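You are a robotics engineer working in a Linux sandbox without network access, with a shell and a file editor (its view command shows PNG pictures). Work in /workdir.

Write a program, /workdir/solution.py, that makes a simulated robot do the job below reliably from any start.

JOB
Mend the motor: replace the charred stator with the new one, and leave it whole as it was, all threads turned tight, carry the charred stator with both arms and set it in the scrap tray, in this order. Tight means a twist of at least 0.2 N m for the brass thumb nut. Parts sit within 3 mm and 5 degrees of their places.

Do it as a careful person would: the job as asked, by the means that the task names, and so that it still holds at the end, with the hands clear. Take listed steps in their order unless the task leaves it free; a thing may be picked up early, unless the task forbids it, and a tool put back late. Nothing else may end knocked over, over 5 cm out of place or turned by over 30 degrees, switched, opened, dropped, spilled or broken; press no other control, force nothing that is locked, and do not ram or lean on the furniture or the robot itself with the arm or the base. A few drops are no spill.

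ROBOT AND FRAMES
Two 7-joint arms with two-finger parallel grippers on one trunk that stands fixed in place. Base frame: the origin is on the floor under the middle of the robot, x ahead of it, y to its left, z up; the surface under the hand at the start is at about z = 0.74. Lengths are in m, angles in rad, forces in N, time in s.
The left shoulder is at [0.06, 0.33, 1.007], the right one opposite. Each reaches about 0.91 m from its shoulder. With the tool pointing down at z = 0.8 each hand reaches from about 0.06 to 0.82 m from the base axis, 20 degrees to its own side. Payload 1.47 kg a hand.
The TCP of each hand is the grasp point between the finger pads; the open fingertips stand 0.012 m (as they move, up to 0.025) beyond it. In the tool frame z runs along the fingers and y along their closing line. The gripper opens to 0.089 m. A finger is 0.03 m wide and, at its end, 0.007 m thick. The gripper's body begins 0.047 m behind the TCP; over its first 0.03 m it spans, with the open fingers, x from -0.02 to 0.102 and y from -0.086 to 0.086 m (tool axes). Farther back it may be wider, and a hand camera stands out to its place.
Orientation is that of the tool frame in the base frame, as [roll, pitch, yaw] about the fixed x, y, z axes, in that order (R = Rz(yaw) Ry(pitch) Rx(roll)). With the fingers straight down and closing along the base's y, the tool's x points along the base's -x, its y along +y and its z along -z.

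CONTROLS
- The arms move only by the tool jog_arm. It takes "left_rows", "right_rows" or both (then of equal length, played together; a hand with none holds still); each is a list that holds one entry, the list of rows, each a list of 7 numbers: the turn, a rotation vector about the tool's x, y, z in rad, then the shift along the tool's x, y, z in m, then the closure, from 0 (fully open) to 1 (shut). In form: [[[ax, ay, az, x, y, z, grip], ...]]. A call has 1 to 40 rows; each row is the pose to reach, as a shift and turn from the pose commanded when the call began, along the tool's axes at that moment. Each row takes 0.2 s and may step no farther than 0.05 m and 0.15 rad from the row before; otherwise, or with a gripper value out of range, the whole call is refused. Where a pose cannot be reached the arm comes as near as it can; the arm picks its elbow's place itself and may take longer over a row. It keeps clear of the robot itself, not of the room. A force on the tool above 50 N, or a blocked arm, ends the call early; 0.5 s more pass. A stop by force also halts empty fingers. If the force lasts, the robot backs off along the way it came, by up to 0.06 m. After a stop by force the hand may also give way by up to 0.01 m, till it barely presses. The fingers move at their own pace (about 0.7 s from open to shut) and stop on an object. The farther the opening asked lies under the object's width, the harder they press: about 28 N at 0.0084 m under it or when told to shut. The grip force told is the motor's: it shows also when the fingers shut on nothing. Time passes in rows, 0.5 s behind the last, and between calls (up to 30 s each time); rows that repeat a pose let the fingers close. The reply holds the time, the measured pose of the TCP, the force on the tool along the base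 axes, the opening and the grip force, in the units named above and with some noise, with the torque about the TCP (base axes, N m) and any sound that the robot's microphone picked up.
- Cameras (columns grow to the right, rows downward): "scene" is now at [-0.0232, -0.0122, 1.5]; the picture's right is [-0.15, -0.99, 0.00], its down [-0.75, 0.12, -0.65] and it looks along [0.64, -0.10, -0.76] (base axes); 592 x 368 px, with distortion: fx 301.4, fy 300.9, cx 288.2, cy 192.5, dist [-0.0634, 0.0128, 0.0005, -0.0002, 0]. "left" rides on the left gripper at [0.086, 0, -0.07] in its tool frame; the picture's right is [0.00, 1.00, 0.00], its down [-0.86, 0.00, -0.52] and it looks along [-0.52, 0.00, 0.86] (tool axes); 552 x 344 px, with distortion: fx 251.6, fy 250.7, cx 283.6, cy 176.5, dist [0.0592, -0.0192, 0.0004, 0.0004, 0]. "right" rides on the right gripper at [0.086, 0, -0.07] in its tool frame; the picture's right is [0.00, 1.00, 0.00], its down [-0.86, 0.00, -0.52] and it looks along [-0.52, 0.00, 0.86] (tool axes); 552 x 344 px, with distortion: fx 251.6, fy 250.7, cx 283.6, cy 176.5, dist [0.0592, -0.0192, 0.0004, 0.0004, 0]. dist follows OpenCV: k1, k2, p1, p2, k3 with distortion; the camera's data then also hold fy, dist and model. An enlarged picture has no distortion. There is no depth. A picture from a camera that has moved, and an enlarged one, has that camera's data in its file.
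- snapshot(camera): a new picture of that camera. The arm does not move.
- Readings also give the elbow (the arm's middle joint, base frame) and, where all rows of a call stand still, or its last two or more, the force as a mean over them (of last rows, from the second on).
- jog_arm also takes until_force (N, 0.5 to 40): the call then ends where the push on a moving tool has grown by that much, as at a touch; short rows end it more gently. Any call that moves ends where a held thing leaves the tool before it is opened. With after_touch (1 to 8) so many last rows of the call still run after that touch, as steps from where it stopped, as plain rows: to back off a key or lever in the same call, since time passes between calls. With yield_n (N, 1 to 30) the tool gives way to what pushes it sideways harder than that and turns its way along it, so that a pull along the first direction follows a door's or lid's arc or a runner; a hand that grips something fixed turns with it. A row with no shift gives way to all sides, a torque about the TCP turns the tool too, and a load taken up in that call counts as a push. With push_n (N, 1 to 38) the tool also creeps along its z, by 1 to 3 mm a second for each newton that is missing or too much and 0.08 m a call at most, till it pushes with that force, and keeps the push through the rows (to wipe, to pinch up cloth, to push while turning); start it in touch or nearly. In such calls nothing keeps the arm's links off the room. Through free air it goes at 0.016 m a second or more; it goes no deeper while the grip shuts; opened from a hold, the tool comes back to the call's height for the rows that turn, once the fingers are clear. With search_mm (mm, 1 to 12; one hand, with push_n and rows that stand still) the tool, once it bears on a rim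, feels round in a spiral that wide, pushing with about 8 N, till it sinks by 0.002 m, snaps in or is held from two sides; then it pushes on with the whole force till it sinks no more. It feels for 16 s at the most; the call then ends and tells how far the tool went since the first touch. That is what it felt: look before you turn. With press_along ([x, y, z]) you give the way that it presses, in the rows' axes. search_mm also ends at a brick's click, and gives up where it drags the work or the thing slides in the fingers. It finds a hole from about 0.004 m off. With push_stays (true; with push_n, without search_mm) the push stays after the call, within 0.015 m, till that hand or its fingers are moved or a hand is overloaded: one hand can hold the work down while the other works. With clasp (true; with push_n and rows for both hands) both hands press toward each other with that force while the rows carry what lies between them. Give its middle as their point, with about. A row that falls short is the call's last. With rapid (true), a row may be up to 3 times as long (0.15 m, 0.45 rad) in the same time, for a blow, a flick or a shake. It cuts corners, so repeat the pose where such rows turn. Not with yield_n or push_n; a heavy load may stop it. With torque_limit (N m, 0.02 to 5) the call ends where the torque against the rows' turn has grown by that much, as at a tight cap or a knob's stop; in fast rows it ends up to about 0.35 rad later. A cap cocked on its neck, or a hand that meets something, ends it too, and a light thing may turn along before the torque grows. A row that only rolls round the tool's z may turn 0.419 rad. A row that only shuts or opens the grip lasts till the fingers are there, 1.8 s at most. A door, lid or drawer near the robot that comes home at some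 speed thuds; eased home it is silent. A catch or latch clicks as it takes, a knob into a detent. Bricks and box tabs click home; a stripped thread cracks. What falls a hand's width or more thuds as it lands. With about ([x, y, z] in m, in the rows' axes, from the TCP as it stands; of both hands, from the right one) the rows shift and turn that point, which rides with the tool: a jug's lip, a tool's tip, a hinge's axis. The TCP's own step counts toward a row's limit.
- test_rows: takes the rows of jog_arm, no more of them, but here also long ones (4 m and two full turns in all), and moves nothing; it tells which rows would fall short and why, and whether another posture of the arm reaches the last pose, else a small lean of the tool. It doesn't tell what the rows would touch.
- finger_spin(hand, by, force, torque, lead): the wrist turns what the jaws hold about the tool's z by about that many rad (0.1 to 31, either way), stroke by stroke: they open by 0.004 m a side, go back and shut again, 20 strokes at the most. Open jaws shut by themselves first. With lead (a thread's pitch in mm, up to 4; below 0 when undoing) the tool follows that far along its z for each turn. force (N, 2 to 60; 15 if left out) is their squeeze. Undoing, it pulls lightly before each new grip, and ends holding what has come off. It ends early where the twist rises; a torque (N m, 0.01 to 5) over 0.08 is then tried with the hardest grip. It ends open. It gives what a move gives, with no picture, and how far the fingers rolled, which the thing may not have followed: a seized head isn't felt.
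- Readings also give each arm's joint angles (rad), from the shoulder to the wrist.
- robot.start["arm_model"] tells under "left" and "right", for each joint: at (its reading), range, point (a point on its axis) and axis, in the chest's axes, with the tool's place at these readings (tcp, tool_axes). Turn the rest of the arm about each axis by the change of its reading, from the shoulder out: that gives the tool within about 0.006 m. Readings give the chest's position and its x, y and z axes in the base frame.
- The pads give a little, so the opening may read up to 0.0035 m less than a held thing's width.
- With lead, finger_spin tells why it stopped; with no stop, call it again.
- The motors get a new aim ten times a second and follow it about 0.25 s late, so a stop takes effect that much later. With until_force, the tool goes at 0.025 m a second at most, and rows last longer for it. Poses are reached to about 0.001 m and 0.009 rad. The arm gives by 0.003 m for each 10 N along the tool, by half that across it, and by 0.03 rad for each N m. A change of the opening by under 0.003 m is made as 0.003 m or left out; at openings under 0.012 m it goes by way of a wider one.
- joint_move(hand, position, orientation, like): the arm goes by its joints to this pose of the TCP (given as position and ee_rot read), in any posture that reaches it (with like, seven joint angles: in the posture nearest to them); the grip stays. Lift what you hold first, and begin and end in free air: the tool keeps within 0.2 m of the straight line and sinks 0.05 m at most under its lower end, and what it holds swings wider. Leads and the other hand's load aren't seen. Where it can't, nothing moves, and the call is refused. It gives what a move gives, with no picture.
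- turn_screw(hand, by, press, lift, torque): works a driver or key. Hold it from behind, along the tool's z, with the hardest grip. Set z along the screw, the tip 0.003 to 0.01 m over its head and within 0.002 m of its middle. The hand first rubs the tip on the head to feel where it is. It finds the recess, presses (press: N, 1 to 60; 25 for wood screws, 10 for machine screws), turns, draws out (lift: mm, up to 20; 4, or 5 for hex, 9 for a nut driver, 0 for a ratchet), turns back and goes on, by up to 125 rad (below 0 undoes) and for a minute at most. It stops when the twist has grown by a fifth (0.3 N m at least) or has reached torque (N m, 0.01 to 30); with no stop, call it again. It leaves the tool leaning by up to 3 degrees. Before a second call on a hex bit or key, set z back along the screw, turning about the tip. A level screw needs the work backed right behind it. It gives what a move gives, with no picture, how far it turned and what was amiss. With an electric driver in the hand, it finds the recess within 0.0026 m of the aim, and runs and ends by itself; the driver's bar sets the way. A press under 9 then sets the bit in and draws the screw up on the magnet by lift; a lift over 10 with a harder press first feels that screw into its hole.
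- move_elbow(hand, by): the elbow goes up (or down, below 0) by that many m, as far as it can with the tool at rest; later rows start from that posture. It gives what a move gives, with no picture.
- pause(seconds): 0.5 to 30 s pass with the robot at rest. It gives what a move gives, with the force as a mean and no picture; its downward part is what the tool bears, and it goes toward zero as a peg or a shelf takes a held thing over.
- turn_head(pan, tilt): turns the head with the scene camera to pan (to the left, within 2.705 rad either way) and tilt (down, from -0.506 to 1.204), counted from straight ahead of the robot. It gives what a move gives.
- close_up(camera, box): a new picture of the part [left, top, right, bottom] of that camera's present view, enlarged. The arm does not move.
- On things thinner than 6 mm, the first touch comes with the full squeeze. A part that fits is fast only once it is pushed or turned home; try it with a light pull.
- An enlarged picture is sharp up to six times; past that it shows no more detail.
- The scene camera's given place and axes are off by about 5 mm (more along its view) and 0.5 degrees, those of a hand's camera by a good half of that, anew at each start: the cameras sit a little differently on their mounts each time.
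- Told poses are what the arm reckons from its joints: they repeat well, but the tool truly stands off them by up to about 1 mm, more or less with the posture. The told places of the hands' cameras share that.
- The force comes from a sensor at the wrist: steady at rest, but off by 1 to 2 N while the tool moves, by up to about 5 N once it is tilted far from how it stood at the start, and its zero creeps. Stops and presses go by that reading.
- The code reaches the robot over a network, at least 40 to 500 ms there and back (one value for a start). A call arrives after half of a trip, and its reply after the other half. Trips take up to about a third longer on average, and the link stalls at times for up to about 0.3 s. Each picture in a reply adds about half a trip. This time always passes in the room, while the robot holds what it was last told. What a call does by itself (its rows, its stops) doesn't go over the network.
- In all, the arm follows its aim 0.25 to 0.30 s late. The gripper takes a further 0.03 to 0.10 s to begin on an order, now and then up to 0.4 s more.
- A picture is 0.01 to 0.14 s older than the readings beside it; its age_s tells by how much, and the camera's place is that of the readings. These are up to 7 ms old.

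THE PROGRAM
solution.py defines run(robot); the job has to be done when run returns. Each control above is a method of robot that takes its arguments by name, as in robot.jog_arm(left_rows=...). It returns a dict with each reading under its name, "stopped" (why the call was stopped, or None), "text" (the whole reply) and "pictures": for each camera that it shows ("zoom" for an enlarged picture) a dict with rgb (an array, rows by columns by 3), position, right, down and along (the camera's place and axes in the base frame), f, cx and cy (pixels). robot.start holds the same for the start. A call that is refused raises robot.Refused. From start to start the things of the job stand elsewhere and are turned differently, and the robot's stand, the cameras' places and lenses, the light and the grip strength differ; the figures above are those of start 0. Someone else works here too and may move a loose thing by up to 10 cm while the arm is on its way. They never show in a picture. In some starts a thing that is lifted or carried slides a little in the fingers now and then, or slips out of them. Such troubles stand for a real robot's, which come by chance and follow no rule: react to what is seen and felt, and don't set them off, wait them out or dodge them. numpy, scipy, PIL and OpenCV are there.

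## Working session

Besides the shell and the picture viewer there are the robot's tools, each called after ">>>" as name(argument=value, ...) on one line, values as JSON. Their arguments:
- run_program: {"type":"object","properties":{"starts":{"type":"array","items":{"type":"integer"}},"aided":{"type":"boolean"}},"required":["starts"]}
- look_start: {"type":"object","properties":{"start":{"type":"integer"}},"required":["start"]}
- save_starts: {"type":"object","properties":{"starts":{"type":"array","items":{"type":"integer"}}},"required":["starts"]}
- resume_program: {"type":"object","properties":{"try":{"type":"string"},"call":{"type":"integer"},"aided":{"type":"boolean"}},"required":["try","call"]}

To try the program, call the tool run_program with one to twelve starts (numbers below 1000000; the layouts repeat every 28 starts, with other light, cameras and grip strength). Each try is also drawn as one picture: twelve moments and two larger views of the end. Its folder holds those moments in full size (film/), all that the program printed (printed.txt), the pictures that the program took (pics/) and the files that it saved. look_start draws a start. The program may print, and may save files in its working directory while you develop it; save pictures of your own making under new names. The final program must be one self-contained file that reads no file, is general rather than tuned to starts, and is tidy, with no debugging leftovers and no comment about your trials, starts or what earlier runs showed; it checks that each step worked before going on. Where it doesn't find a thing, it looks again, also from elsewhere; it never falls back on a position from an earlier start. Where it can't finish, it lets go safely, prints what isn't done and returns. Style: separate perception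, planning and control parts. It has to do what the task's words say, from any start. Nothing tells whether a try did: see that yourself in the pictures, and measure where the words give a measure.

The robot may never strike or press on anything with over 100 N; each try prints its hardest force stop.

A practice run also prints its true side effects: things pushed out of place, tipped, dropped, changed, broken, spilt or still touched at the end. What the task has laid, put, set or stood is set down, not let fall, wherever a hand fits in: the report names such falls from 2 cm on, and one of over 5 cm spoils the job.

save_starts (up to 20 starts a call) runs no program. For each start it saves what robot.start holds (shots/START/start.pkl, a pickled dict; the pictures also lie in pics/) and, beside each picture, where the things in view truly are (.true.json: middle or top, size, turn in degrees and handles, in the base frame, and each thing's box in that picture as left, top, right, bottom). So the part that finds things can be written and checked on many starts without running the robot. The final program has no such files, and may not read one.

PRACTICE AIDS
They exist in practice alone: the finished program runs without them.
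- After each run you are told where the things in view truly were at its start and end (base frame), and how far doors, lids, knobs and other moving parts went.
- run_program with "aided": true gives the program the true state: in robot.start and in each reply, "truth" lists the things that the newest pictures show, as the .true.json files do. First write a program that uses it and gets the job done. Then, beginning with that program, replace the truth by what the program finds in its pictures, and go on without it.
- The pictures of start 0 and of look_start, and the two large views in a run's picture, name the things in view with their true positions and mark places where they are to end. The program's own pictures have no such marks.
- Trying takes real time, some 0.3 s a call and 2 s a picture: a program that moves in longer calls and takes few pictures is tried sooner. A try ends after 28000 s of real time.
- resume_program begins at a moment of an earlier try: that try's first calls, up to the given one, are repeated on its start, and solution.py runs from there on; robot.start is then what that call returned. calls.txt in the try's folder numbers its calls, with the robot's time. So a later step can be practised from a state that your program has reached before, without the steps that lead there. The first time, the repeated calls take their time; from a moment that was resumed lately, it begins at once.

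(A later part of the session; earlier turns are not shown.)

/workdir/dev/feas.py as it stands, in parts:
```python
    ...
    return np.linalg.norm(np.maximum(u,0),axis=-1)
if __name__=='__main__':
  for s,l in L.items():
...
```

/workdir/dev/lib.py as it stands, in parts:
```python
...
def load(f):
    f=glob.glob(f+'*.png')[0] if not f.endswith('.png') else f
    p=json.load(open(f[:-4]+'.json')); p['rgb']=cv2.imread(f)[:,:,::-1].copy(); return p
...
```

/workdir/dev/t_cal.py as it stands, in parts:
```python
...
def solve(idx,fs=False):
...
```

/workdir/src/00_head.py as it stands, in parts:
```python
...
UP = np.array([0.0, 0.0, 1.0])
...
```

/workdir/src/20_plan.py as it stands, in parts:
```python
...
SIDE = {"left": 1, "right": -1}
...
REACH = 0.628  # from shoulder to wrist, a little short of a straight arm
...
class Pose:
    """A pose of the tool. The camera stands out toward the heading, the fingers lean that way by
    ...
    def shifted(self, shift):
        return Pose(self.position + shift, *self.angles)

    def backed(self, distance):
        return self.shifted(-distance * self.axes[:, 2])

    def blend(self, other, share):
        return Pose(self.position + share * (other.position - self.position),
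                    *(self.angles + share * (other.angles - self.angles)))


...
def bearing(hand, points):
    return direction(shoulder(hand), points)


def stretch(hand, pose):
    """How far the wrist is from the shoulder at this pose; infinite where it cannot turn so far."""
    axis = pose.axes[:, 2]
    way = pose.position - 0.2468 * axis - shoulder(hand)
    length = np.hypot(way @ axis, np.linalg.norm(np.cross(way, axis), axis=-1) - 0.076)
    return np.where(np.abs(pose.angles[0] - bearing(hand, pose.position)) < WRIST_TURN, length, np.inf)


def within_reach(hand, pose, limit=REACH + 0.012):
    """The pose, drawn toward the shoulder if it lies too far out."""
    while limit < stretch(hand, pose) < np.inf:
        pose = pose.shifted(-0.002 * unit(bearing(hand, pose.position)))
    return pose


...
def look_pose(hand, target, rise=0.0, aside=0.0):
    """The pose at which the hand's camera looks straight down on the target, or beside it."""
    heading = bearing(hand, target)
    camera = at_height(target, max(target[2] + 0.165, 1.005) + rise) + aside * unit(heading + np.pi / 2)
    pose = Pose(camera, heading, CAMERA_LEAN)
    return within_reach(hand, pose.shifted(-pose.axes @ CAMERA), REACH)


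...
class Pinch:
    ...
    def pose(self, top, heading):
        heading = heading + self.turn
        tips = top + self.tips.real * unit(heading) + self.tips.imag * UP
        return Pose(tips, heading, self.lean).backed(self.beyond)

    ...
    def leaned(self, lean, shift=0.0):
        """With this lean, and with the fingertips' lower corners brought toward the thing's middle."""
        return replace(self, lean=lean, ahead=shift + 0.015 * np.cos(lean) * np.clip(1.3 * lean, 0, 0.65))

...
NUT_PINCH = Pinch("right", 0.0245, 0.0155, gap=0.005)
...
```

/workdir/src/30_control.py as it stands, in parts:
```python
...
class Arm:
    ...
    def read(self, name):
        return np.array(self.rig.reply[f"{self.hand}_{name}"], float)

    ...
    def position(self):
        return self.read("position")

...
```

```bash
cd /workdir && tail -c +29001 src/40_job.py; cat dev/g6.py; cat dev/rep.sh; cat dev/ed.py
```

```text
ote_stud(hold.top)
        self.release()
        if twist < TIGHT:
            self.doubts.append(f"nut {index + 1} took a twist of no more than {twist:.2f} N m")

    def scrap(self):
        bench = self.bench
        for _ in range(3):
            tray, top = self.find_tray(), self.stand_stator("charred")
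            if square_size(top - tray.middle, tray.yaw) < TRAY_HALF - STATOR_RADIUS + 0.008:
                return
            legs, _ = bench.plan_tray()
            self.slide_tray(legs @ tray.axes, (0, 1), 0.006)
            self.move_stator("charred", top, scrap_place(bench.tray), OVER_TRAY_Z).set_down(SCRAP_Z)
            self.release()
        raise Trouble("the charred stator is not in the tray")

    def put_back(self):
        """Slide the tray and the block back to where they stood, and clear the hands."""
        if np.linalg.norm(self.tray_shift) > FREE_SHIFT:
            self.slide_tray(-self.tray_shift, (1, 0), 0.018)
        if self.block is not None:
            self.slide_block(at_height(self.bench.kept["new"], BLOCK_Z), at_height(self.block, BLOCK_Z))
        self.rig.withdraw(*SIDE)

    def slide_block(self, block, home):
        """The block is too wide to grip: two parted fingertips rest on it and draw it along."""
        for _ in range(4):
            if apart(block, home) < FREE_SHIFT:
                return
            block = at_height(self.find("right", BLOCK, block), BLOCK_Z)
            heading, _ = free_heading(BLOCK_PINCH, [block, home], self.bench.posts(block))
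            self.hold, self.held = Hold(self.rig, (BLOCK_PINCH,), block, heading), None
            self.hold.drag(home)
            self.release()
            block = self.find("right", BLOCK, home)
        if apart(block, home) > 1.5 * FREE_SHIFT:
            raise Trouble("the block does not slide back")

    def let_go(self):
        """Set down what is held on whatever lies under it, and clear the hands."""
        if self.hold is not None:
            self.let_down()
        self.rig.withdraw(*SIDE)


def run(robot):
    job = Job(robot)
    steps = job.steps()
    for index, (name, step) in enumerate(steps):
        try:
            job.attempt(step)
        except Exception as trouble:  # whatever went wrong, the hands have to let go
            print(f"Could not {name}: {trouble}.")
            print("Not done: " + ", ".join(name for name, _ in steps[index:]) + ".")
            try:
                job.let_go()
            except (Trouble, robot.Refused) as trouble:
                print(f"Could not clear the hands: {trouble}.")
            return
    if job.doubts:
        print("Not done as it should be: " + "; ".join(job.doubts) + ".")
    else:
        print("The motor is mended and the charred stator is in the scrap tray.")
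# slide the motor off and back; hem a lying nut in and let ready() free it
def ONLY(job,S):
    def Y(s):
        job.find_motor('left'); T=[t for t in _Log.truth if 'centre' in t]
        log('Y',s,[(t['yaw'],t['centre'][:2]) for t in T if 'cover' in t['name']],[t['yaw'] for t in T if 'nut' in t['name']])
    def motor():
        b=job.bench; rng=np.random.default_rng(int(b.motor[0]*1e7)); home,yaw=b.home; Y('start')
        for k in range(2):
            d=.005*unit(rng.uniform(0,6.28)); t=.075*rng.choice([-1,1])
            job.slide_motor(home+d,yaw+t); Y(f'off {_v(d)} {np.degrees(t):.0f}')
            job.slide_motor(home,yaw); Y('back')
    def hem():
        b=job.bench; rng=np.random.default_rng(int(b.motor[1]*1e7)%100000)
        for k in range(3):
            job.attempt(lambda:job.ready(1)); job.attempt(lambda:job.ready(2))
            hand=job.pinch_for(1).hand; foot=at_height(b.parked[1],TABLE_Z)
            grip=replace(NUT_PINCH,hand=hand,depth=-.0125,gap=.007).leaned(.95,.004)
            after=grip.pitched(-1.4,complex(0,.022),complex(HEAD_OFFSET,HEAD_RADIUS))
            h,_=free_heading(grip,[foot],b.posts(foot)); job.take((grip,),foot,h,1)
            for _ in range(3000):
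                spot=at_height(b.motor+rng.uniform(.118,.13)*unit(rng.uniform(2.3,4.0)),TABLE_Z); h=bearing(hand,spot)+rng.uniform(-2,2)
                if merit((after,),[after.low_over(spot)],h,b.posts())>-.002 and apart(spot,b.kept['new'])>.12 and apart(spot,b.parked[2])>.05: break
            top=after.low_over(spot); job.carry(top+.035*UP,h,(after,)); job.hold.set_down(top[2],.04); job.release()
            part=job.find_part(hand,1); job.fetch(2); p=job.pinch_for(2); c=[]
            for a in np.arange(0,6.28,.35):
                s=part.foot+.033*unit(a)
                if apart(s,b.motor)>.118 and b.on_table(s)>.03:
                    h,m=free_heading(p,[p.low_over(s)],b.posts())
                    if m>-.004: c.append((plan_pick(1,part,np.vstack([b.posts(part.foot),[*at_height(s,.768),.015]]))[1],a,s,h))
            if c:
                w,_,s,h=min(c); top=p.low_over(s); job.carry(top+.035*UP,h,(p,)); job.hold.set_down(top[2],.04); job.release()
            else: w=0; job.park(p)
            log('Y HEMMED',k,f'{w*1e3:.0f}',_v(part.foot-b.motor,1000,0),_v(part.axis,1,1)); job.attempt(lambda:job.ready(1)); log('Y FREED',_near(b.parked[1]))
    return [S[0],('motor',motor),S[1],S[3],S[4],('hem',hem)]
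#!/bin/bash
# rep.sh RUN [pattern]: the odd events of each start, in short
for d in /workdir/runs/$1_start*; do echo "--- ${d##*_}: twists $(grep -E '\] twist' $d/log.txt | awk '{printf "%s ",$4}')"
grep -E "${2:-JUMP|RAISED|STOP|SOUND|SHORT|Traceback}" $d/log.txt | sed -e 's/ top .*//' | cut -c1-120 | head -${3:-8}; done
def edit(p,pairs):
    s=open(p).read()
    for a,b in pairs:
        if isinstance(a,tuple):
            assert s.count(a[0])==1,(p,s.count(a[0]),a[0]); i=s.index(a[0]); j=s.index(a[1],i); s=s[:i]+b+s[j:]
        else:
            assert s.count(a)==1,(p,s.count(a),a); s=s.replace(a,b)
    open(p,'w').write(s)
```

```bash
cd /workdir && cat dev/hooks.py | head -120; ls runs | tail -12
```

```text
# ---- development hooks (not part of the final program) ----
import time, traceback, sys, pickle
class _Log:
    f=None; n=0; job=None; truth={}; last={}
def _v(v,k=1000,d=1): return ' '.join(f'{x*k:.{d}f}' for x in np.ravel(v))
def log(*a):
    if _Log.f is None: _Log.f=open('log.txt','w')
    t=_Log.job.rig.reply.get('t',0) if _Log.job else 0
    print(f'[{_Log.n} t{t:.0f}]',*a,file=_Log.f,flush=True)
def _J(): return ' / '.join(_v(a.read('joint angles'),1,1) for a in _Log.job.rig.arms.values()) if _Log.job else ''
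class _Robot:
    def __init__(s,r): s._r=r; s.start=r.start; s.Refused=r.Refused
    def __getattr__(s,name):
        fn=getattr(s._r,name)
        def call(**kw):
            out=fn(**kw); _Log.n+=1
            if out.get('truth'):
                if out.get('pictures'): _Log.truth=out['truth']
                h=_Log.job.hold if _Log.job else None
                for t in out['truth']:
                    c=t.get('centre')
                    if c is None: continue
                    L=_Log.last.setdefault(t['name'],[]); c=np.array(c)
                    if h is not None and apart(h.top,c)<(0.13 if 'tray' in t['name'] else 0.02) and not t.get('tilt',0)>8: L.append(c); continue
                    if len(L)>=(3 if 'nut' in t['name'] else 2 if 'block' in t['name'] else 1) and min(np.linalg.norm(o-c) for o in L)>0.006:
                        log('JUMP',t['name'][:16].replace('maroon top',''),_v(min(L,key=lambda o:np.linalg.norm(o-c)),1000,0),'->',_v(c,1000,0),'tilt',t.get('tilt')); L.append(c)
                    elif not L or min(np.linalg.norm(o-c) for o in L)>0.006: L.append(c)
            if out.get('sound'): log('SOUND',out['sound'])
            if out.get('stopped') and 'asked' not in out['stopped']: log('STOP',out['stopped'])
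            odd=[l for l in out.get('text','').split('\n') if 'short' in l or 'out of reach' in l]
            if odd and name=='jog_arm': log('SHORT',[l[:6]+l[l.find(': row'):][:110] for l in odd],' / '.join(_v(out[h+'_joint angles'],1,1) for h in SIDE))
            if name in ('move_elbow','joint_move'): log(name,kw['hand'][0],_v(out[kw['hand']+'_joint angles'],1,1),'at',_v(out[kw['hand']+'_position'],1000,0),f"dt {out['t']-_Log.job.rig.reply['t']:.1f}")
            return out
        return call
def _near(p):
    T=[t for t in _Log.truth if 'centre' in t or 'top' in t]
    if not T or p is None: return ''
    t=min(T,key=lambda t:apart(t.get('centre',t.get('top')),p)); c=t.get('centre',t.get('top'))
    return f"~{t['name'][:9]} d {_v((np.array(p)-c)[:2])} z{c[2]} yaw {t.get('yaw')} tilt {t.get('tilt')}"
def _state(h):
    return f'top {_v(h.top)} h {h.heading:.2f} F {_v(h.force,1)} '+' '.join(f"{a.hand[0]}: e {_v(a.position-a.aim.position)} F {_v(a.force,1)} w {a.read('gripper_width')*1000:.1f} g {a.read('grip_force'):.0f}" for a in h.pinches)
def _wrap(cls,name,after):
    fn=getattr(cls,name)
    def w(self,*a,**k):
        try: out=fn(self,*a,**k)
        except Trouble as e:
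            log(name,'RAISED',repr(e),_state(self) if cls is Hold else ''); raise
        msg=after(self,out,*a,**k)
        if msg: log(name,msg)
        return out
    setattr(cls,name,w)
_KN={v:k for k,v in list(globals().items()) if isinstance(v,tuple) and k in 'SHAFT_END UPTURNED_NUT NUT STUD HOLE BEARING COVER HOUSING STATOR MOTOR BLOCK'.split()}
_rs=ring_scores; _SC=[]
def ring_scores(view,rings,grid,step):
    s=_rs(view,rings,grid,step); _SC.append(f'{_KN.get(rings,"?")[:3].lower()}{s.max():.2f}'); return s
def _sc():
    s=' '.join(_SC[-8:]); _SC.clear(); return s
_wrap(Job,'stereo',lambda s,o,arm,rings,guess,span,*a:f"{arm.hand[0]} {_KN.get(rings)} {'None' if o is None else _v(o)+' off '+_v(o-guess)} {_near(o)} | {_sc()}")
_wrap(Job,'find_part',lambda s,o,hand,name:f'{name} foot {_v(o.foot)} axis {_v(o.axis,1,2)} {_near(o.foot)}')
_wrap(Hold,'gauge',lambda s,o,z:'depth '+_v([p.depth for p in s.pinches.values()]))
_pp=plan_pick
def plan_pick(name,part,posts,failed=None):
    if failed is None: return _pp(name,part,posts)
    O=_pp(name,part,posts,failed); o=O[0]; log('PICK',name,o.pinch.hand,f'lean {o.pinch.lean:.2f}->{o.after.lean:.2f} ahead {o.pinch.ahead*1e3:.1f} h {o.heading:.2f} merit {merit((o.pinch,),[part.foot],o.heading,posts)*1e3:.1f}'); return O
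_wrap(Job,'find_tray',lambda s,o:f'{_v(o.middle)} {np.degrees(o.yaw):.1f} {_near(o.middle)}')
_wrap(Job,'true_camera',lambda s,o,hand,**k:f'{hand} mount {_v(s.rig.arms[hand].mount)} motor {_v(s.bench.motor)} yaw {s.bench.yaw:.4f} depth {s.bench.depth:.3f} {_near(s.bench.motor)} | {_sc()}')
_wrap(Hold,'take',lambda s,o:_state(s)+' tare '+_v(s.tare,1)+' lean '+_v([p.lean for p in s.pinches.values()],1,2)+' J '+' / '.join(_v(a.read('joint angles'),1,1) for a in s.pinches))
_wrap(Hold,'lower',lambda s,o,z,*a,**k:f'{z*1000:.1f} {o} '+_state(s))
for _n in ('lift','carry','weigh','twist','comes_free'): _wrap(Hold,_n,lambda s,o,*a,**k:f"{'' if o is None else np.round(float(o),3)} "+_state(s))
_wrap(Hold,'stroke',lambda s,o,*a,**k:s.shut and _state(s)+' M '+_v(next(iter(s.pinches)).read('moment')[2],1,2))
_ty=triad_yaw
def triad_yaw(centre,guess,points):
    o=_ty(centre,guess,points); log('triad',_v(centre),f'{guess:.4f}',o,[None if p is None else f'{wrap(direction(centre,p)-guess,THIRD):.4f} r{apart(p,centre)*1000:.1f}' for p in points],_sc()); return o
_init=Job.__init__; _steps=Job.steps
def _i(self,robot): _init(self,robot); _Log.job=self
Job.__init__=_i
def _s(self):
    def mk(n,f):
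        def g():
            log('=====',n)
            try: f()
            except (Trouble,self.rig.robot.Refused): raise
            except Exception: log(traceback.format_exc()); raise
            if self.bench: pickle.dump((_Log.n,{k:(v.middle,v.yaw) if isinstance(v,Tray) else v for k,v in vars(self.bench).items()},{h:a.mount for h,a in self.rig.arms.items()},self.tray_shift,self.block),open(f'state_{_Log.n}.pkl','wb'))
        return n,g
    S=_steps(self)
    return [mk(*x) for x in (globals()['ONLY'](self,S) if 'ONLY' in globals() else S)]
Job.steps=_s
_run=run
def run(robot):
    try: _run(_Robot(robot))
    except Exception as e: log(traceback.format_exc()); print('EXC',repr(e)[:100])
    log('END')
_tb=turn_between
def turn_between(face,model):
    o=_tb(face,model); m=np.fft.irfft((np.fft.rfft(model)*np.conj(np.fft.rfft(face))).sum(0)); k=np.argmax(m)
    log('FACE',None if o is None else round(np.degrees(o)),f'{m[k]:.2f} {max(m[i] for i in range(360) if abs(wrap(i-k,360))>15):.2f}',[t['yaw'] for t in _Log.truth if t['name']=='new stator']); return o
036_start33
036_start4
036_start6
036_start8
037_start10
037_start12
037_start13
037_start2
037_start33
037_start6
037_start7
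037_start8
```

```bash
cd /workdir && for d in runs/037_start*; do echo "== $d"; grep -n -E 'Y HEMMED|Y FREED|RAISED|SHORT|joint_move|move_elbow' $d/log.txt | cut -c1-200 | tail -8; done 2>&1 | head -90
```

```text
== runs/037_start10
100:[472 t844] move_elbow r 0.5 1.0 -0.4 0.6 -3.1 -1.6 1.9 at 557 -186 955 dt 0.9
103:[474 t848] SHORT ['right : row 5 (row 5: joint 6 at its end (1 is at the shoulder); short by 0.025 m and 0.0 rad)'] -0.6 -1.0 0.2 2.6 0.1 1.5 -0.7 / 0.8 1.3 -1.1 0.4 -2.6 -1.5 1.3
104:[475 t850] move_elbow r 0.8 1.3 -1.1 0.4 -2.6 -1.5 1.3 at 577 -82 909 dt 1.0
107:[480 t867] SHORT ['right : row 4 (row 4: joint 6 at its end (1 is at the shoulder); short by 0.025 m and 0.0 rad)'] -0.6 -1.0 0.2 2.6 0.1 1.5 -0.7 / 0.8 1.3 -1.3 0.4 -2.3 -1.6 1.3
108:[481 t869] SHORT ['right : row 4 (row 4: joint 6 at its end (1 is at the shoulder); short by 0.005 m and 0.017 rad)'] -0.6 -1.0 0.2 2.6 0.1 1.5 -0.7 / 0.9 1.3 -1.4 0.5 -2.2 -1.6 1.3
109:[482 t870] SHORT ['right : row 5 (row 5: joint 6 at its end (1 is at the shoulder); short by 0.005 m and 0.052 rad)'] -0.6 -1.0 0.2 2.6 0.1 1.5 -0.7 / 0.9 1.3 -1.5 0.5 -2.2 -1.6 1.3
110:[483 t872] move_elbow r 0.9 1.3 -1.5 0.5 -2.2 -1.6 1.3 at 556 -70 935 dt 1.0
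111:[484 t872] joint_move r 0.1 -0.0 -0.1 2.0 0.0 1.2 0.0 at 530 -330 1000 dt 5.8
== runs/037_start12
94:[417 t728] move_elbow l -2.2 -1.4 1.9 0.5 -1.9 -1.6 1.8 at 484 -60 858 dt 1.1
95:[418 t728] SHORT ['left h: row 1 (row 1: joint 6 at its end (1 is at the shoulder); short by 0.001 m and 0.122 rad)'] -2.2 -1.4 1.9 0.5 -1.9 -1.6 1.8 / 0.5 -1.1 -0.5 2.6 -0.4 1.6 -0.5
96:[418 t730] lower RAISED Short('an arm does not reach its place') top 489.4 -37.8 832.7 h -1.80 F 0.3 -1.6 0.7 l: e 0.0 0.0 0.0 F -0.2 0.7 -0.2 w 24.4 g 26
97:[419 t730] SHORT ['left h: row 1 (row 1: joint 6 at its end (1 is at the shoulder); short by 0.001 m and 0.122 rad)'] -2.2 -1.4 1.8 0.5 -1.8 -1.6 1.8 / 0.5 -1.1 -0.5 2.6 -0.4 1.6 -0.5
98:[419 t731] lower RAISED Short('an arm does not reach its place') top 488.5 -37.2 833.1 h -1.80 F 0.1 -1.9 1.0 l: e 0.0 0.0 0.0 F -0.4 0.4 0.1 w 24.4 g 25
99:[420 t731] SHORT ['left h: row 1 (row 1: joint 6 at its end (1 is at the shoulder); short by 0.001 m and 0.122 rad)'] -2.2 -1.4 1.8 0.5 -1.8 -1.6 1.8 / 0.5 -1.1 -0.5 2.6 -0.4 1.6 -0.5
100:[420 t732] lower RAISED Short('an arm does not reach its place') top 488.8 -36.7 832.4 h -1.80 F 0.4 -1.4 0.3 l: e 0.0 0.0 0.0 F -0.1 0.8 -0.6 w 24.4 g 26
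102:[422 t734] SHORT ['left h: row 2 (row 2: joint 6 at its end (1 is at the shoulder); short by 0.012 m and 0.0 rad)'] -2.2 -1.3 1.8 0.5 -1.8 -1.7 1.8 / 0.5 -1.1 -0.5 2.6 -0.4 1.6 -0.5
== runs/037_start13
136:[503 t1032] Y FREED ~brass thu d 1.1 0.2 z0.754 yaw -14.0 tilt 0
158:[549 t1121] Y HEMMED 1 -33 -82 88 -125 -0.4 0.9 0.0
166:[564 t1151] move_elbow l 1.6 0.2 -1.7 2.0 0.2 1.2 -0.2 at 529 331 999 dt 1.4
167:[565 t1151] joint_move l 0.3 -0.0 -0.3 2.0 -0.0 1.2 0.0 at 529 330 1000 dt 4.4
183:[607 t1258] Y FREED ~brass thu d 1.0 -0.0 z0.754 yaw 10.0 tilt 0
191:[627 t1297] move_elbow r 0.3 0.6 -0.6 1.2 -2.8 -1.4 2.9 at 531 -330 1000 dt 1.8
193:[628 t1297] SHORT ['right : row 5 (row 5: joint 6, 7 at its end (1 is at the shoulder); short by 0.003 m and 0.035 rad)'] 0.7 -1.2 -0.6 2.6 -0.5 1.7 1.0 / 0.6 0.9 -1.3 1.2 -2.3 -1.7 3.1
194:[630 t1304] move_elbow r 0.4 0.6 -0.8 1.2 -2.7 -1.4 2.8 at 530 -330 1000 dt 1.6
== runs/037_start2
106:[475 t826] move_elbow r -1.4 -0.1 1.3 2.0 0.1 1.2 -0.1 at 530 -330 999 dt 0.9
107:[476 t826] joint_move r -0.1 -0.0 0.1 2.0 0.0 1.2 -0.0 at 530 -330 1000 dt 3.3
113:[486 t857] Y HEMMED 0 -5 -122 35 -125 -0.1 1.0 0.0
125:[511 t907] move_elbow r -0.9 -0.0 0.9 2.0 0.0 1.2 -0.0 at 530 -330 1001 dt 0.9
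126:[512 t907] joint_move r -0.5 -0.0 0.5 2.0 0.0 1.2 -0.0 at 530 -330 1000 dt 2.8
137:[541 t970] Y FREED ~brass thu d -0.8 0.2 z0.754 yaw -41.0 tilt 0
145:[560 t1009] move_elbow r -2.9 -0.6 2.6 1.2 -2.9 -1.4 3.0 at 530 -330 1000 dt 1.6
147:[563 t1024] move_elbow r -2.7 -0.6 2.4 1.2 -2.7 -1.4 2.8 at 530 -330 1000 dt 1.5
== runs/037_start33
147:[503 t863] joint_move l 0.6 -0.0 -0.6 2.0 -0.0 1.2 0.0 at 530 330 1000 dt 3.2
161:[546 t957] Y FREED ~brass thu d -0.4 -0.3 z0.754 yaw -64.0 tilt 0
184:[596 t1038] Y HEMMED 2 -29 -105 62 -125 -0.7 0.8 0.0
192:[611 t1061] move_elbow l 1.1 -0.1 -1.1 2.0 -0.1 1.2 0.0 at 529 331 1000 dt 0.9
193:[612 t1061] joint_move l 0.4 -0.0 -0.4 2.0 -0.0 1.2 0.0 at 530 330 1000 dt 3.0
203:[634 t1108] move_elbow l 0.8 -0.0 -0.8 2.0 -0.0 1.2 0.0 at 530 330 1000 dt 0.9
204:[635 t1108] joint_move l 0.4 -0.0 -0.4 2.0 -0.0 1.2 0.0 at 530 330 999 dt 2.8
212:[658 t1162] Y FREED ~brass thu d 0.4 -0.2 z0.754 yaw -47.0 tilt 0
== runs/037_start6
33:[213 t347] move_elbow l -0.7 -0.0 0.7 2.0 0.0 1.2 -0.0 at 530 330 1000 dt 0.9
34:[214 t347] joint_move l -0.2 -0.0 0.2 2.0 0.0 1.2 -0.0 at 530 330 1000 dt 2.5
47:[306 t502] move_elbow r 0.9 -0.0 -0.9 2.0 -0.0 1.2 -0.0 at 534 -329 999 dt 0.9
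48:[307 t502] joint_move r 0.2 -0.0 -0.2 2.0 0.0 1.2 -0.0 at 529 -330 1000 dt 2.7
95:[450 t770] move_elbow r -1.6 0.2 1.7 2.0 -0.2 1.2 0.2 at 530 -329 1001 dt 1.1
96:[451 t770] joint_move r -0.3 -0.0 0.3 2.0 0.0 1.2 -0.0 at 530 -330 1000 dt 3.8
100:[458 t796] move_elbow r 0.4 0.6 -0.7 1.2 -2.8 -1.4 2.9 at 530 -330 1000 dt 1.5
102:[461 t809] move_elbow r 0.4 0.6 -0.6 1.2 -2.8 -1.4 2.9 at 530 -330 1000 dt 1.5
== runs/037_start7
170:[626 t1150] joint_move l -0.1 -0.0 0.1 2.0 -0.0 1.2 0.0 at 530 330 1000 dt 4.7
189:[671 t1234] Y FREED ~brass thu d -1.9 -0.5 z0.754 yaw 23.0 tilt 0
192:[678 t1247] move_elbow r -0.9 -0.0 0.9 2.0 0.0 1.2 -0.0 at 531 -329 1000 dt 1.0
193:[679 t1247] joint_move r -0.5 -0.0 0.5 2.0 0.0 1.2 -0.0 at 530 -330 1000 dt 2.8
214:[730 t1344] Y HEMMED 2 -9 -128 4 -125 -0.5 -0.8 0.0
215:[733 t1352] move_elbow l -1.6 0.2 1.7 2.0 -0.2 1.2 0.2 at 529 330 998 dt 1.1
216:[734 t1352] joint_move l -0.3 -0.0 0.3 2.0 0.0 1.2 -0.0 at 530 330 1000 dt 3.8
238:[786 t1444] Y FREED ~brass thu d -2.1 0.3 z0.754 yaw 2.0 tilt 0
== runs/037_start8
87:[438 t884] move_elbow l -1.6 0.2 1.7 2.0 -0.2 1.2 0.2 at 529 328 1001 dt 1.3
88:[439 t884] joint_move l -0.3 -0.0 0.3 2.0 0.0 1.2 0.0 at 530 330 1000 dt 4.3
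95:[461 t942] SHORT ['left h: row 16 (row 16: the arm is stretched; short by 0.003 m and 0.087 rad)'] -2.4 -1.3 2.3 0.5 -2.2 -1.4 1.9 / -0.3 -0.9 0.0 2.6 0.0 1.5 -0.8
97:[462 t946] SHORT ['left h: row 3 (row 3: the arm is stretched; short by 0.007 m and 0.0 rad)'] -2.4 -1.4 2.0 0.5 -1.8 -1.5 1.9 / -0.3 -0.9 0.0 2.6 0.0 1.5 -0.8
98:[463 t947] move_elbow l -2.4 -1.4 2.0 0.5 -1.8 -1.5 1.9 at 526 -51 836 dt 1.2
99:[464 t947] SHORT ['left h: row 2 (row 2: the arm is stretched; short by 0.003 m and 0.035 rad)'] -2.3 -1.4 1.9 0.5 -1.8 -1.5 1.9 / -0.3 -0.9 0.0 2.6 0.0 1.5 -0.8
101:[465 t950] SHORT ['left h: row 3 (row 3: the arm is stretched; short by 0.006 m and 0.0 rad)'] -2.3 -1.4 1.8 0.5 -1.7 -1.6 1.9 / -0.3 -0.9 0.0 2.6 0.0 1.5 -0.8
102:[466 t952] move_elbow l -2.3 -1.4 1.8 0.5 -1.7 -1.6 1.9 at 524 -50 848 dt 1.2
```

```bash
cd /workdir && ls shots | head -40 | tr '\n' ' '; python3 - <<'E'
import pickle,numpy as np
np.set_printoptions(precision=4,suppress=True)
s=pickle.load(open('shots/0/start.pkl','rb'))
print([k for k in s])
for h in ('left','right'):
    m=s['arm_model'][h]
    print(h,type(m))
    print(m if not isinstance(m,dict) else {k:(v if k!='joints' else '...') for k,v in m.items()})
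    if 'joints' in m:
        for j in m['joints']: print(j)
E
sed -n 88,100p runs/037_start10/log.txt | cut -c1-260; echo; sed -n 86,94p runs/037_start12/log.txt | cut -c1-260
```

```text
0 1 10 11 12 13 14 15 16 17 18 19 2 20 21 22 23 24 25 26 27 3 4 5 6 7 8 9 ['stopped', 'text', 't', 'left_position', 'left_ee_rot', 'left_force', 'left_moment', 'left_gripper_width', 'left_grip_force', 'left_joint angles', 'left_elbow', 'right_position', 'right_ee_rot', 'right_force', 'right_moment', 'right_gripper_width', 'right_grip_force', 'right_joint angles', 'right_elbow', 'chest position', 'chest axes', 'head pan, tilt', 'pictures', 'arm_model']
left <class 'dict'>
{'at': [0.48241, -0.07784, 0.05096, 1.92981, 0.00436, 1.28962, -2.60979], 'range': [[-3.05433, 3.05433], [-2.02458, 2.05949], [-3.05433, 3.05433], [-0.05236, 3.15905], [-3.05433, 3.05433], [-1.65806, 3.10669], [-3.05433, 3.05433]], 'point': [[0.06, 0.33, 0.0], [0.06, 0.33, 0.0], [0.0398, 0.3406, 0.2921], [0.0849, 0.3139, 0.2962], [0.3868, 0.1358, 0.2756], [0.3868, 0.1358, 0.2756], [0.4523, 0.0973, 0.1786]], 'axis': [[0.0, 0.0, -1.0], [0.4639, 0.8859, 0.0], [0.0689, -0.0361, -0.997], [0.5083, 0.8612, 0.004], [-0.8279, 0.4874, 0.2776], [0.5073, 0.8618, -0.0002], [0.0002, 0.0002, 1.0]], 'slides': [False, False, False, False, False, False, False], 'tcp': [0.4523, 0.0972, 0.0288], 'tool_axes': [[-1.0, 0.0002, 0.0002], [0.0002, 1.0, -0.0002], [-0.0002, -0.0002, -1.0]]}
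right <class 'dict'>
{'at': [1.32942, -0.66811, -0.76219, 2.15897, -0.44331, 1.50744, -2.42531], 'range': [[-3.05433, 3.05433], [-2.02458, 2.05949], [-3.05433, 3.05433], [-0.05236, 3.15905], [-3.05433, 3.05433], [-1.65806, 3.10669], [-3.05433, 3.05433]], 'point': [[0.06, -0.33, 0.0], [0.06, -0.33, 0.0], [0.0166, -0.5062, 0.23], [0.0589, -0.486, 0.2535], [0.3419, -0.2837, 0.3019], [0.3419, -0.2837, 0.3019], [0.3993, -0.2339, 0.2049]], 'axis': [[0.0, 0.0, 1.0], [-0.971, 0.239, 0.0], [-0.1481, -0.6015, 0.785], [-0.5728, 0.6992, 0.4278], [0.7529, 0.6552, -0.0629], [-0.6565, 0.7543, -0.0004], [0.0006, 0.0, -1.0]], 'slides': [False, False, False, False, False, False, False], 'tcp': [0.3994, -0.2339, 0.0551], 'tool_axes': [[-1.0, 0.0002, -0.0006], [0.0002, 1.0, 0.0], [0.0006, 0.0, -1.0]]}
[446 t801] lower 752.5 True top 627.8 -54.1 768.6 h 2.55 F 0.0 0.2 0.1 r: e -0.6 1.0 0.0 F 0.7 0.1 0.1 w 24.8 g 26
[452 t812] stereo r NUT 627.1 -54.2 767.1 off -0.7 -0.0 -0.9 ~brass thu d -0.9 -0.2 z0.754 yaw -57.0 tilt 0 | nut0.87 upt0.43 nut0.87 upt0.44
[452 t812] find_part 2 foot 627.1 -54.2 740.0 axis 0.00 0.00 1.00 ~brass thu d -0.9 -0.2 z0.754 yaw -57.0 tilt 0
[452 t812] ===== hem
[456 t816] stereo r NUT 592.1 -99.7 768.6 off 0.1 -0.1 0.6 ~brass thu d -0.9 -0.7 z0.754 yaw -56.0 tilt 0 | nut0.87 upt0.44 nut0.89 upt0.44
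[456 t816] find_part 1 foot 592.1 -99.7 740.0 axis 0.00 0.00 1.00 ~brass thu d -0.9 -0.7 z0.754 yaw -56.0 tilt 0
[460 t820] stereo r NUT 627.2 -54.0 768.4 off 0.1 0.2 0.4 ~brass thu d -0.8 -0.0 z0.754 yaw -57.0 tilt 0 | nut0.87 upt0.43 nut0.88 upt0.45
[460 t820] find_part 2 foot 627.2 -54.0 740.0 axis 0.00 0.00 1.00 ~brass thu d -0.8 -0.0 z0.754 yaw -57.0 tilt 0
[469 t834] take top 592.1 -99.7 740.0 h 0.41 F 0.0 -0.0 0.0 r: e -0.1 -0.5 -0.4 F 2.9 -3.6 -0.3 w 24.4 g 26 tare 2.9 -3.6 -0.4 lean 0.95 J 0.8 0.8 -0.5 2.4 -0.2 -0.9 0.4
[470 t834] JUMP brass thumb nut 593 -100 785 -> 585 -139 793 tilt 80
[471 t840] JUMP brass thumb nut 653 -253 832 -> 556 -207 936 tilt 72
[471 t840] SHORT ['right : row 12 (row 12: joint 5, 6 at its end (1 is at the shoulder); short by 0.005 m and 0.052 rad)'] -0.6 -1.0 0.2 2.6 0.1 1.5 -0.7 / 0.5 1.0 -0.4 0.6 -3.1 -1.6 1.9
[472 t844] move_elbow r 0.5 1.0 -0.4 0.6 -3.1 -1.6 1.9 at 557 -186 955 dt 0.9

[411 t717] take top 495.5 -54.3 740.0 h -0.57 F -0.1 -0.1 0.0 l: e -0.5 -0.0 0.2 F -0.6 2.1 -0.8 w 24.4 g 26 tare -0.5 2.2 -0.9 lean 0.95 J -1.7 -0.9 2.4 2.4 -0.1 -0.8 0.7
[412 t717] SHORT ['left h: row 19 (row 19: the arm is stretched; short by 0.002 m and 0.122 rad)'] -2.3 -1.4 2.3 0.5 -2.2 -1.4 1.9 / 0.5 -1.1 -0.5 2.6 -0.4 1.6 -0.5
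[413 t722] JUMP brass thumb nut 495 -55 810 -> 491 -51 816 tilt 49
[413 t722] SHORT ['left h: row 5 (row 5: joint 6 at its end (1 is at the shoulder); short by 0.017 m and 0.0 rad)'] -2.3 -1.4 2.0 0.4 -1.9 -1.6 1.8 / 0.5 -1.1 -0.5 2.6 -0.4 1.6 -0.5
[414 t723] move_elbow l -2.3 -1.4 2.0 0.4 -1.9 -1.6 1.8 at 489 -62 842 dt 1.1
[415 t723] SHORT ['left h: row 4 (row 4: joint 6 at its end (1 is at the shoulder); short by 0.003 m and 0.052 rad)'] -2.3 -1.4 1.9 0.4 -1.9 -1.6 1.8 / 0.5 -1.1 -0.5 2.6 -0.4 1.6 -0.5
[416 t726] JUMP brass thumb nut 491 -51 816 -> 487 -49 834 tilt 51
[416 t726] SHORT ['left h: row 4 (row 4: joint 6 at its end (1 is at the shoulder); short by 0.006 m and 0.0 rad)'] -2.2 -1.4 1.9 0.5 -1.9 -1.6 1.8 / 0.5 -1.1 -0.5 2.6 -0.4 1.6 -0.5
[417 t728] move_elbow l -2.2 -1.4 1.9 0.5 -1.9 -1.6 1.8 at 484 -60 858 dt 1.1
```

```bash
cd /workdir && cat dev/lib.py | head -30; cat dev/t_hem.py; cat > dev/ik.py <<'E'
"""offline emulation of the arm's (min-norm) IK"""
import pickle,numpy as np
from scipy.spatial.transform import Rotation as Rot
_s=pickle.load(open('/workdir/shots/0/start.pkl','rb'))
def rot(a,t):
    K=np.array([[0,-a[2],a[1]],[a[2],0,-a[0]],[-a[1],a[0],0]]); return np.eye(3)+np.sin(t)*K+(1-np.cos(t))*K@K
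class M:
    def __init__(s,hand):
        m=_s['arm_model'][hand]; s.at=np.array(m['at']); s.P=np.array(m['point'])+[0,0,1.007]; s.A=np.array(m['axis']); s.A/=np.linalg.norm(s.A,axis=1)[:,None]
        s.tcp=np.array(m['tcp'])+[0,0,1.007]; s.R=np.array(m['tool_axes']).T; s.rng=np.array(m['range'])
    def fk(s,q,jac=False):
        R=np.eye(3); t=np.zeros(3); ps=[];ax=[]
        for p,a,d in zip(s.P,s.A,q-s.at):
            ps.append(R@p+t); ax.append(R@a)
            r=rot(a,d); t=t+R@(p-r@p); R=R@r
        x=R@s.tcp+t
        if not jac: return x,R@s.R
        ax=np.array(ax); return x,R@s.R,np.vstack([np.cross(ax,x-np.array(ps)).T,ax.T])
    def ik(s,q,x,R,lam=0.02,w=0.3,n=12):
        q=q.copy()
        for _ in range(n):
            p,r,J=s.fk(q,True); e=np.r_[x-p,w*Rot.from_matrix(R@r.T).as_rotvec()]
            if np.abs(e).max()<3e-4: break
            J=J*np.r_[1,1,1,w,w,w][:,None]
            dq=J.T@np.linalg.solve(J@J.T+lam**2*np.eye(6),e); dq*=min(1,0.2/np.abs(dq).max())
            q=np.clip(q+dq,s.rng[:,0],s.rng[:,1])
        return q,np.abs(e).max()
    def follow(s,q,poses):
        worst=0
        for p in poses:
            q,e=s.ik(q,p.position,p.axes); worst=max(worst,e)
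        return q,worst
E
python3 - <<'E'
import sys; sys.path.insert(0,'/workdir/dev')
from lib import *
from ik import M
np.set_printoptions(precision=2,suppress=True)
m=M('right'); print(m.fk(np.array([0,0,0,2,0,1.2,0.])))
def line(a,b):
    n=int(np.ceil(max(np.linalg.norm(a.position-b.position)/.015,np.abs(a.angles-b.angles).sum()/.065,1))); return [a.blend(b,k/n) for k in range(1,n+1)]
q=np.array([0,0,0,2,0,1.2,0.]); P=Pose([.53,-.33,1.0],0)
foot=np.array([.5921,-.0997,.74]); L=look_pose('right',foot+.028*UP)
q,e=m.follow(q,line(P,L)); print('look',q,e)
grip=replace(NUT_PINCH,depth=-.0125,gap=.007).leaned(.95,.004); G=grip.pose(foot,.41); B=G.backed(.06)
hi=lambda p:p.shifted(max(.935-p.position[2],0)*UP)
q,e=m.follow(q,line(L,hi(L))+line(hi(L),hi(B))+line(hi(B),B)+line(B,G)); print('take',q,e,'sim 0.8 0.8 -0.5 2.4 -0.2 -0.9 0.4')
E
```

```text
import pickle,glob,json,sys,time
for _f in sorted(glob.glob('src/*.py')): exec(open(_f).read())
np.set_printoptions(precision=4,suppress=True,linewidth=200)
def load(f):
    f=glob.glob(f+'*.png')[0] if not f.endswith('.png') else f
    p=json.load(open(f[:-4]+'.json')); p['rgb']=cv2.imread(f)[:,:,::-1].copy(); return p
def draw(view,rings,c,half=0.02,size=200):
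    step=2*half/size
    im=view.colours(level_grid(np.array(c,float),half+1e-6,step))[:size,:size,::-1].clip(0,255).astype(np.uint8).copy()
    for r,dz,s in rings:
        for a in np.arange(0,6.28,0.2):
            X=c+dz*UP+r*unit(a); d=X-view.position; Y=view.position+d*(c[2]-view.position[2])/d[2]
            i,j=np.round((Y-c)[:2]/step+size/2).astype(int)
            if 0<=i<size and 0<=j<size: im[i,j]=(0,255,0)
    return im
def sheet(ims,cols,out='pics/a.png'):
    ims=list(ims)
    while len(ims)%cols: ims.append(np.zeros_like(ims[0]))
    cv2.imwrite(out,np.vstack([np.hstack(ims[k:k+cols]) for k in range(0,len(ims),cols)]))
exec(open('dev/lib.py').read())
L=pickle.load(open('dev/layouts.pkl','rb')); rng=np.random.default_rng(int(sys.argv[1])+5)
class J: pinch_for=Job.pinch_for
_src=open('src/20_plan.py').read(); _c=_src[_src.index('def crowding'):_src.index('def low_way')]
exec(_c.replace('def crowding','def touching').replace('(np.maximum(lack, 0) + 3 * np.maximum(touch, 0)).max(0).sum()','touch.max()'))
def hard(pk,part,posts): return max(max(touching(pk.pinch.pose(part.foot,pk.heading).backed(k),pk.pinch.opening,posts) for k in (0,.03,.06)), effort((pk.pinch,),[part.foot],pk.heading)-REACH-.012)
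ims=[]; tot=[0,0,0]; W=[]
for s,l in list(L.items())[int(sys.argv[1])::2]:
    m=np.r_[l['m'][:2],SHAFT_Z]; n=np.r_[l['n'][:2],0.874]; tr=Tray(np.r_[l['t'][:2],TABLE_Z],wrap(np.radians(l['t'][2]),np.pi/2))
    b=Bench(m,n,tr,0.195); j=J(); j.bench=b
    legs,P=b.plan_tray(); b.tray=tr.slid(legs); b.kept['charred']=P; b.kept['new']=b.plan_stage()
    for k in (0,1,2,'bearing'):
        if k=='bearing': b.off.add('cover')
        b.off.add(k); p=j.pinch_for(k); b.parked[k]=b.plan_park(p,UP,bearing(p.hand,m),p)[0]+height_of(k)*UP
    park=dict(b.parked); b.stators={'charred':P}; b.off-={'cover','bearing'}; del b.parked['bearing']
    im=np.full((150,330,3),255,np.uint8); px=lambda p:(int(170-(p[1]-m[1])*400),int(50-(p[0]-m[0])*400))
    cv2.line(im,(0,px([m[0]-0.195,0])[1]),(330,px([m[0]-0.195,0])[1]),(0,0,0))
    for c,r,col in [(m,0.098,(0,0,150)),(b.kept['new'],0.045,(0,150,0)),(P,0.076,(0,0,0))]+[(v,0.0175 if k=='bearing' else 0.012,(0,150,200)) for k,v in park.items()]: cv2.circle(im,px(c),int(r*400),col)
    cv2.polylines(im,[np.array([px(b.tray.middle+np.array(q)@b.tray.axes*0.11) for q in ((1,1),(1,-1),(-1,-1),(-1,1))])],True,(200,0,0))
    for k in (0,1,2):
        del b.parked[k]
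        for t in range(14):
            while True:
                f=at_height(park[k]+rng.uniform(.04,.11)*unit(rng.uniform(0,6.28)),TABLE_Z)
                if b.on_table(f)>.008 and apart(f,m)>.111 and apart(f,P)>.089 and apart(f,b.kept['new'])>.058 and b.tray.distance(f)>.013 and all(apart(f,q)>.027 for q in b.parked.values()): break
            part=Part(f,-UP if t%3==0 else unit(rng.uniform(0,6.28))); pk,w=plan_pick(k,part,b.posts(),[]); h=hard(pk,part,b.posts()); c=0; W.append((w,h))
            if h>.001:
                N=[q for q in b.parked.values() if apart(q,f)<.08]; pk,w=plan_pick(k,part,b.posts(*N),[]); c=1+(hard(pk,part,b.posts(*N))>.001)
            tot[c]+=1; cv2.circle(im,px(f),[1,3,3][c],[(150,150,150),(255,0,0),(0,0,255)][c],-1)
        b.off.discard(k)
    cv2.putText(im,str(s),(300,20),0,0.5,(0,0,0)); ims.append(im)
W=np.array(W); print(tot,'worth of clear picks 1%',np.percentile(W[W[:,1]<0,0],[0,1,3]),'touching best',np.sort(W[W[:,1]>.001,0])[-3:]); sheet(ims,2,f'pics/h{sys.argv[1]}.png')
(array([ 0.52, -0.33,  0.98]), array([[ 1.  , -0.  , -0.06],
       [-0.  , -1.  , -0.  ],
       [-0.06,  0.  , -1.  ]]))
look [ 0.21  0.09  0.19  2.39 -0.07  0.13  0.06] 0.00028241421535024624
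take [ 0.28  0.7   0.15  2.39  0.05 -0.9  -0.12] 0.00029761340378467997 sim 0.8 0.8 -0.5 2.4 -0.2 -0.9 0.4
```

```bash
cd /workdir && cat > dev/t_flip.py <<'E'
exec(open('dev/lib.py').read()); sys.path.insert(0,'dev')
from ik import M
from multiprocessing import Pool
np.set_printoptions(precision=1,suppress=True)
MM={h:M(h) for h in SIDE}
def line(*P):
    out=[]
    for a,b in zip(P,P[1:]):
        n=int(np.ceil(max(np.linalg.norm(a.position-b.position)/.02,np.abs(a.angles-b.angles).sum()/.08,1))); out+=[a.blend(b,k/n) for k in range(1,n+1)]
    return out
hi=lambda p,z=.935:p.shifted(max(z-p.position[2],0)*UP)
def staged(a,b,mode,LOW):
    if mode=='old' or max(a.angles[1],b.angles[1])<.6: return [a,b]
    la,lb=min(a.angles[1],LOW),min(b.angles[1],LOW)
    return [a,Pose(a.position,a.angles[0],la),Pose(b.position,b.angles[0],lb),b]
def case(args):
    seed,mode,LOW=args; rng=np.random.default_rng(seed); hand=('left','right')[seed%2]; m=MM[hand]
    spot=lambda:np.array([rng.uniform(.44,.66),SIDE[hand]*rng.uniform(-.12,.25),.74])
    foot,dest=spot(),spot(); d1,d2=rng.uniform(-2.4,2.4,2); kind=seed//2%2
    l1,l2=((.95,-.45),(-.45,.95))[kind]
    G=replace(NUT_PINCH,hand=hand,depth=-.0025).leaned(l1).pose(foot,bearing(hand,foot)+d1); D=replace(NUT_PINCH,hand=hand,depth=-.0125).leaned(l2).pose(dest,bearing(hand,dest)+d2)
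    if max(stretch(hand,G),stretch(hand,D))>REACH: return None
    d=rng.uniform(-.6,.6); q=np.array([d,0,-d,2,0,1.2,0.]); P=Pose([.53,.33*SIDE[hand],1.0],0); L=look_pose(hand,foot+.028*UP); L2=look_pose(hand,dest+.028*UP)
    W=lambda P:[within_reach(hand,p) for p in line(*P)]
    q,e0=m.follow(q,W([P,L])); B=G.backed(.06)
    q1,e1=m.follow(q,W([L,*staged(hi(L),hi(B),mode,LOW),B,G]))
    q2,e2=m.follow(q1,W([G,*staged(hi(G,.82),hi(D,.82),mode,LOW),D])); B=D.backed(.06)
    q3,e3=m.follow(q2,W([D,B,*staged(hi(B),hi(L2),mode,LOW),L2]))
    q4,e4=m.follow(q3,W([L2,P]))
    return kind,(d1,d2)[kind],e1,e2,e3,abs(q4[4])>2 or q4[5]<0,q1,q2,q4
if __name__=='__main__':
  with Pool(4) as p:
    for mode,LOW in (('old',0),('new',.5),('new',.3),('new',0.)):
        R=[r for r in p.map(case,[(s,mode,LOW) for s in range(500)]) if r]
        for kind in (0,1):
            A=np.array([r[1:6] for r in R if r[0]==kind],float); bad=(A[:,1:4]>.004).any(1)|(A[:,4]>0)
            print(mode,LOW,kind,len(A),'short',(A[:,1:4]>.004).sum(0),'flip',int(A[:,4].sum()),'bad by |d|',[f"{bad[(abs(A[:,0])>=a)&(abs(A[:,0])<a+.4)].mean():.2f}" for a in np.arange(0,2.4,.4)],flush=True)
E
nproc; time OMP_NUM_THREADS=1 python3 dev/t_flip.py
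```

```text
2
old 0 0 175 short [ 0 24 22] flip 23 bad by |d| ['0.39', '0.39', '0.11', '0.00', '0.04', '0.00']
old 0 1 167 short [0 4 7] flip 24 bad by |d| ['0.61', '0.27', '0.00', '0.00', '0.00', '0.00']
new 0.5 0 175 short [ 0 17  9] flip 6 bad by |d| ['0.42', '0.07', '0.00', '0.00', '0.00', '0.00']
new 0.5 1 167 short [0 0 3] flip 12 bad by |d| ['0.36', '0.00', '0.00', '0.00', '0.00', '0.00']
new 0.3 0 175 short [ 0 15 10] flip 8 bad by |d| ['0.39', '0.07', '0.00', '0.00', '0.00', '0.00']
new 0.3 1 167 short [0 1 3] flip 8 bad by |d| ['0.25', '0.00', '0.00', '0.00', '0.00', '0.00']
new 0.0 0 175 short [ 0 14  8] flip 7 bad by |d| ['0.39', '0.02', '0.04', '0.00', '0.00', '0.00']
new 0.0 1 167 short [0 1 2] flip 9 bad by |d| ['0.25', '0.00', '0.00', '0.00', '0.00', '0.00']
real	1m25.506s
user	2m48.538s
sys	0m0.091s
```

```bash
cd /workdir && cat runs/03[36]_start*/log.txt | grep -E '\] take' | sed -e 's/.* lean //' -e 's/ J.*//' | sort | uniq -c | sort -k2 -n | tr '\n' ';'; echo; cat runs/03[36]_start*/log.txt | grep -E '\] take' | grep -v '/' | sed -e 's/.* lean //' | awk '{ if ($8<0.15) print $1,"J5",$7,"J6",$8}' | sort | uniq -c | head -30; grep -h -i -E 'refused|no way' runs/037_start*/printed.txt | cut -c1-330 | sort | uniq -c | head
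```

```text
     49 -0.79 -0.52;     21 -0.52 -0.79;      1 -0.45;      1 [474 t958] take RAISED Slip("something is in the fingers' way") top 577.0 29.1 751.0 h 1.36 F 0.5 -1.0 0.8 r: e 1.3 -1.8 0.2 F 0.5 -1.0 0.8 w 46.4 g 0;      1 [486 t980] take RAISED Slip("something is in the fingers' way") top 577.0 29.0 751.0 h 1.36 F -0.5 0.0 0.4 r: e 1.6 -2.7 -0.2 F -0.5 0.0 0.4 w 46.7 g 0;      1 [501 t1006] take RAISED Slip("something is in the fingers' way") top 576.9 29.0 751.0 h 1.36 F -0.6 0.1 0.4 r: e 2.7 -2.6 -0.0 F -0.6 0.1 0.4 w 47.2 g 0;      1 [516 t1032] take RAISED Slip("something is in the fingers' way") top 577.2 29.0 751.0 h 1.36 F -0.4 -0.2 0.7 r: e 0.3 0.4 -0.2 F -0.4 -0.2 0.7 w 46.7 g 0;      1 [531 t1058] take RAISED Slip("something is in the fingers' way") top 577.0 29.0 751.0 h 1.36 F -0.1 -0.1 0.8 r: e 0.5 0.3 -0.2 F -0.1 -0.1 0.8 w 46.4 g 0;      1 [544 t1082] take RAISED Slip("something is in the fingers' way") top 577.0 28.8 751.0 h 1.36 F -0.4 0.0 1.3 r: e -0.0 -0.1 -0.0 F -0.4 0.0 1.3 w 46.7 g 0;      1 [556 t1104] take RAISED Slip("something is in the fingers' way") top 576.9 29.1 751.0 h 1.36 F -0.8 -0.2 1.2 r: e -0.0 0.0 0.2 F -0.8 -0.2 1.2 w 47.2 g 0;      1 [565 t986] take RAISED Slip('the fingers have not got hold of it') top 578.1 -221.8 768.0 h 0.21 F 0.0 -0.0 -0.0 r: e 0.2 -0.1 0.5 F -0.2 -0.1 0.2 w 0.0 g 23;      1 [569 t1127] take RAISED Slip("something is in the fingers' way") top 577.1 29.1 751.0 h 1.36 F -0.4 -0.8 0.8 r: e 0.3 0.3 -0.2 F -0.4 -0.8 0.8 w 46.4 g 0;      1 [656 t1254] take RAISED Slip('the fingers have not got hold of it') top 546.0 -209.8 768.0 h 0.24 F 0.0 -0.0 -0.0 r: e 0.4 -0.7 0.4 F -0.5 0.3 0.3 w 0.0 g 22;      1 [745 t1412] take RAISED Slip("something is in the fingers' way") top 540.8 -81.2 740.0 h -0.70 F -0.6 0.6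 1.3 r: e 0.7 0.2 0.1 F -0.6 0.6 1.3 w 42.0 g 0;      1 [785 t1484] take RAISED Slip("something is in the fingers' way") top 541.1 -81.2 740.0 h -1.00 F 1.0 -0.4 1.3 l: e 0.3 -0.6 0.3 F 1.0 -0.4 1.3 w 41.6 g 0;      1 [812 t1393] take RAISED Slip('the fingers have not got hold of it') top 582.1 -94.1 768.0 h 0.22 F 0.0 0.0 0.0 l: e -0.2 0.3 -0.5 F 0.4 0.7 -0.8 w 0.0 g 22;      1 [832 t1573] take RAISED Slip("something is in the fingers' way") top 540.7 -81.2 740.0 h 0.87 F 0.2 0.1 -0.7 l: e -0.6 0.1 -0.3 F 0.2 0.1 -0.7 w 41.6 g 0;      1 [879 t1660] take RAISED Slip("something is in the fingers' way") top 540.7 -81.1 740.0 h 2.74 F -0.6 -0.1 2.1 r: e 1.2 -0.1 -0.1 F -0.6 -0.1 2.1 w 42.0 g 0;      1 [924 t1740] take RAISED Slip("something is in the fingers' way") top 540.7 -81.1 740.0 h 2.44 F -0.9 -0.1 2.0 r: e 0.0 -0.6 -0.1 F -0.9 -0.1 2.0 w 41.6 g 0;      1 [976 t1832] take RAISED Slip('the fingers have not got hold of it') top 540.7 -81.1 740.0 h 0.57 F 0.2 -0.7 1.9 l: e 0.5 -1.1 2.1 F 1.1 -1.2 1.6 w 12.4 g 27;    202 0.00;     18 0.05;      7 0.10;      6 0.15;     11 0.20;     12 0.30;     20 0.35;      4 0.40;      4 0.45;      1 0.50;      7 0.55;      7 0.60;      1 0.70;      3 0.95;
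      1 0.35 J5 0.3 J6 0.1
      1 0.40 J5 -0.3 J6 0.0
      1 0.40 J5 -0.5 J6 0.1
      1 0.45 J5 0.1 J6 0.1
      1 0.50 J5 0.9 J6 -0.1
      1 0.55 J5 0.3 J6 -0.2
      1 0.60 J5 -0.0 J6 0.0
      1 0.60 J5 -0.1 J6 -0.1
      1 0.60 J5 -0.2 J6 -0.1
      1 0.60 J5 -0.4 J6 -0.1
      6 Could not hem: it found no way there; nothing moved.
      6 Trying again, as it found no way there; nothing moved.
```

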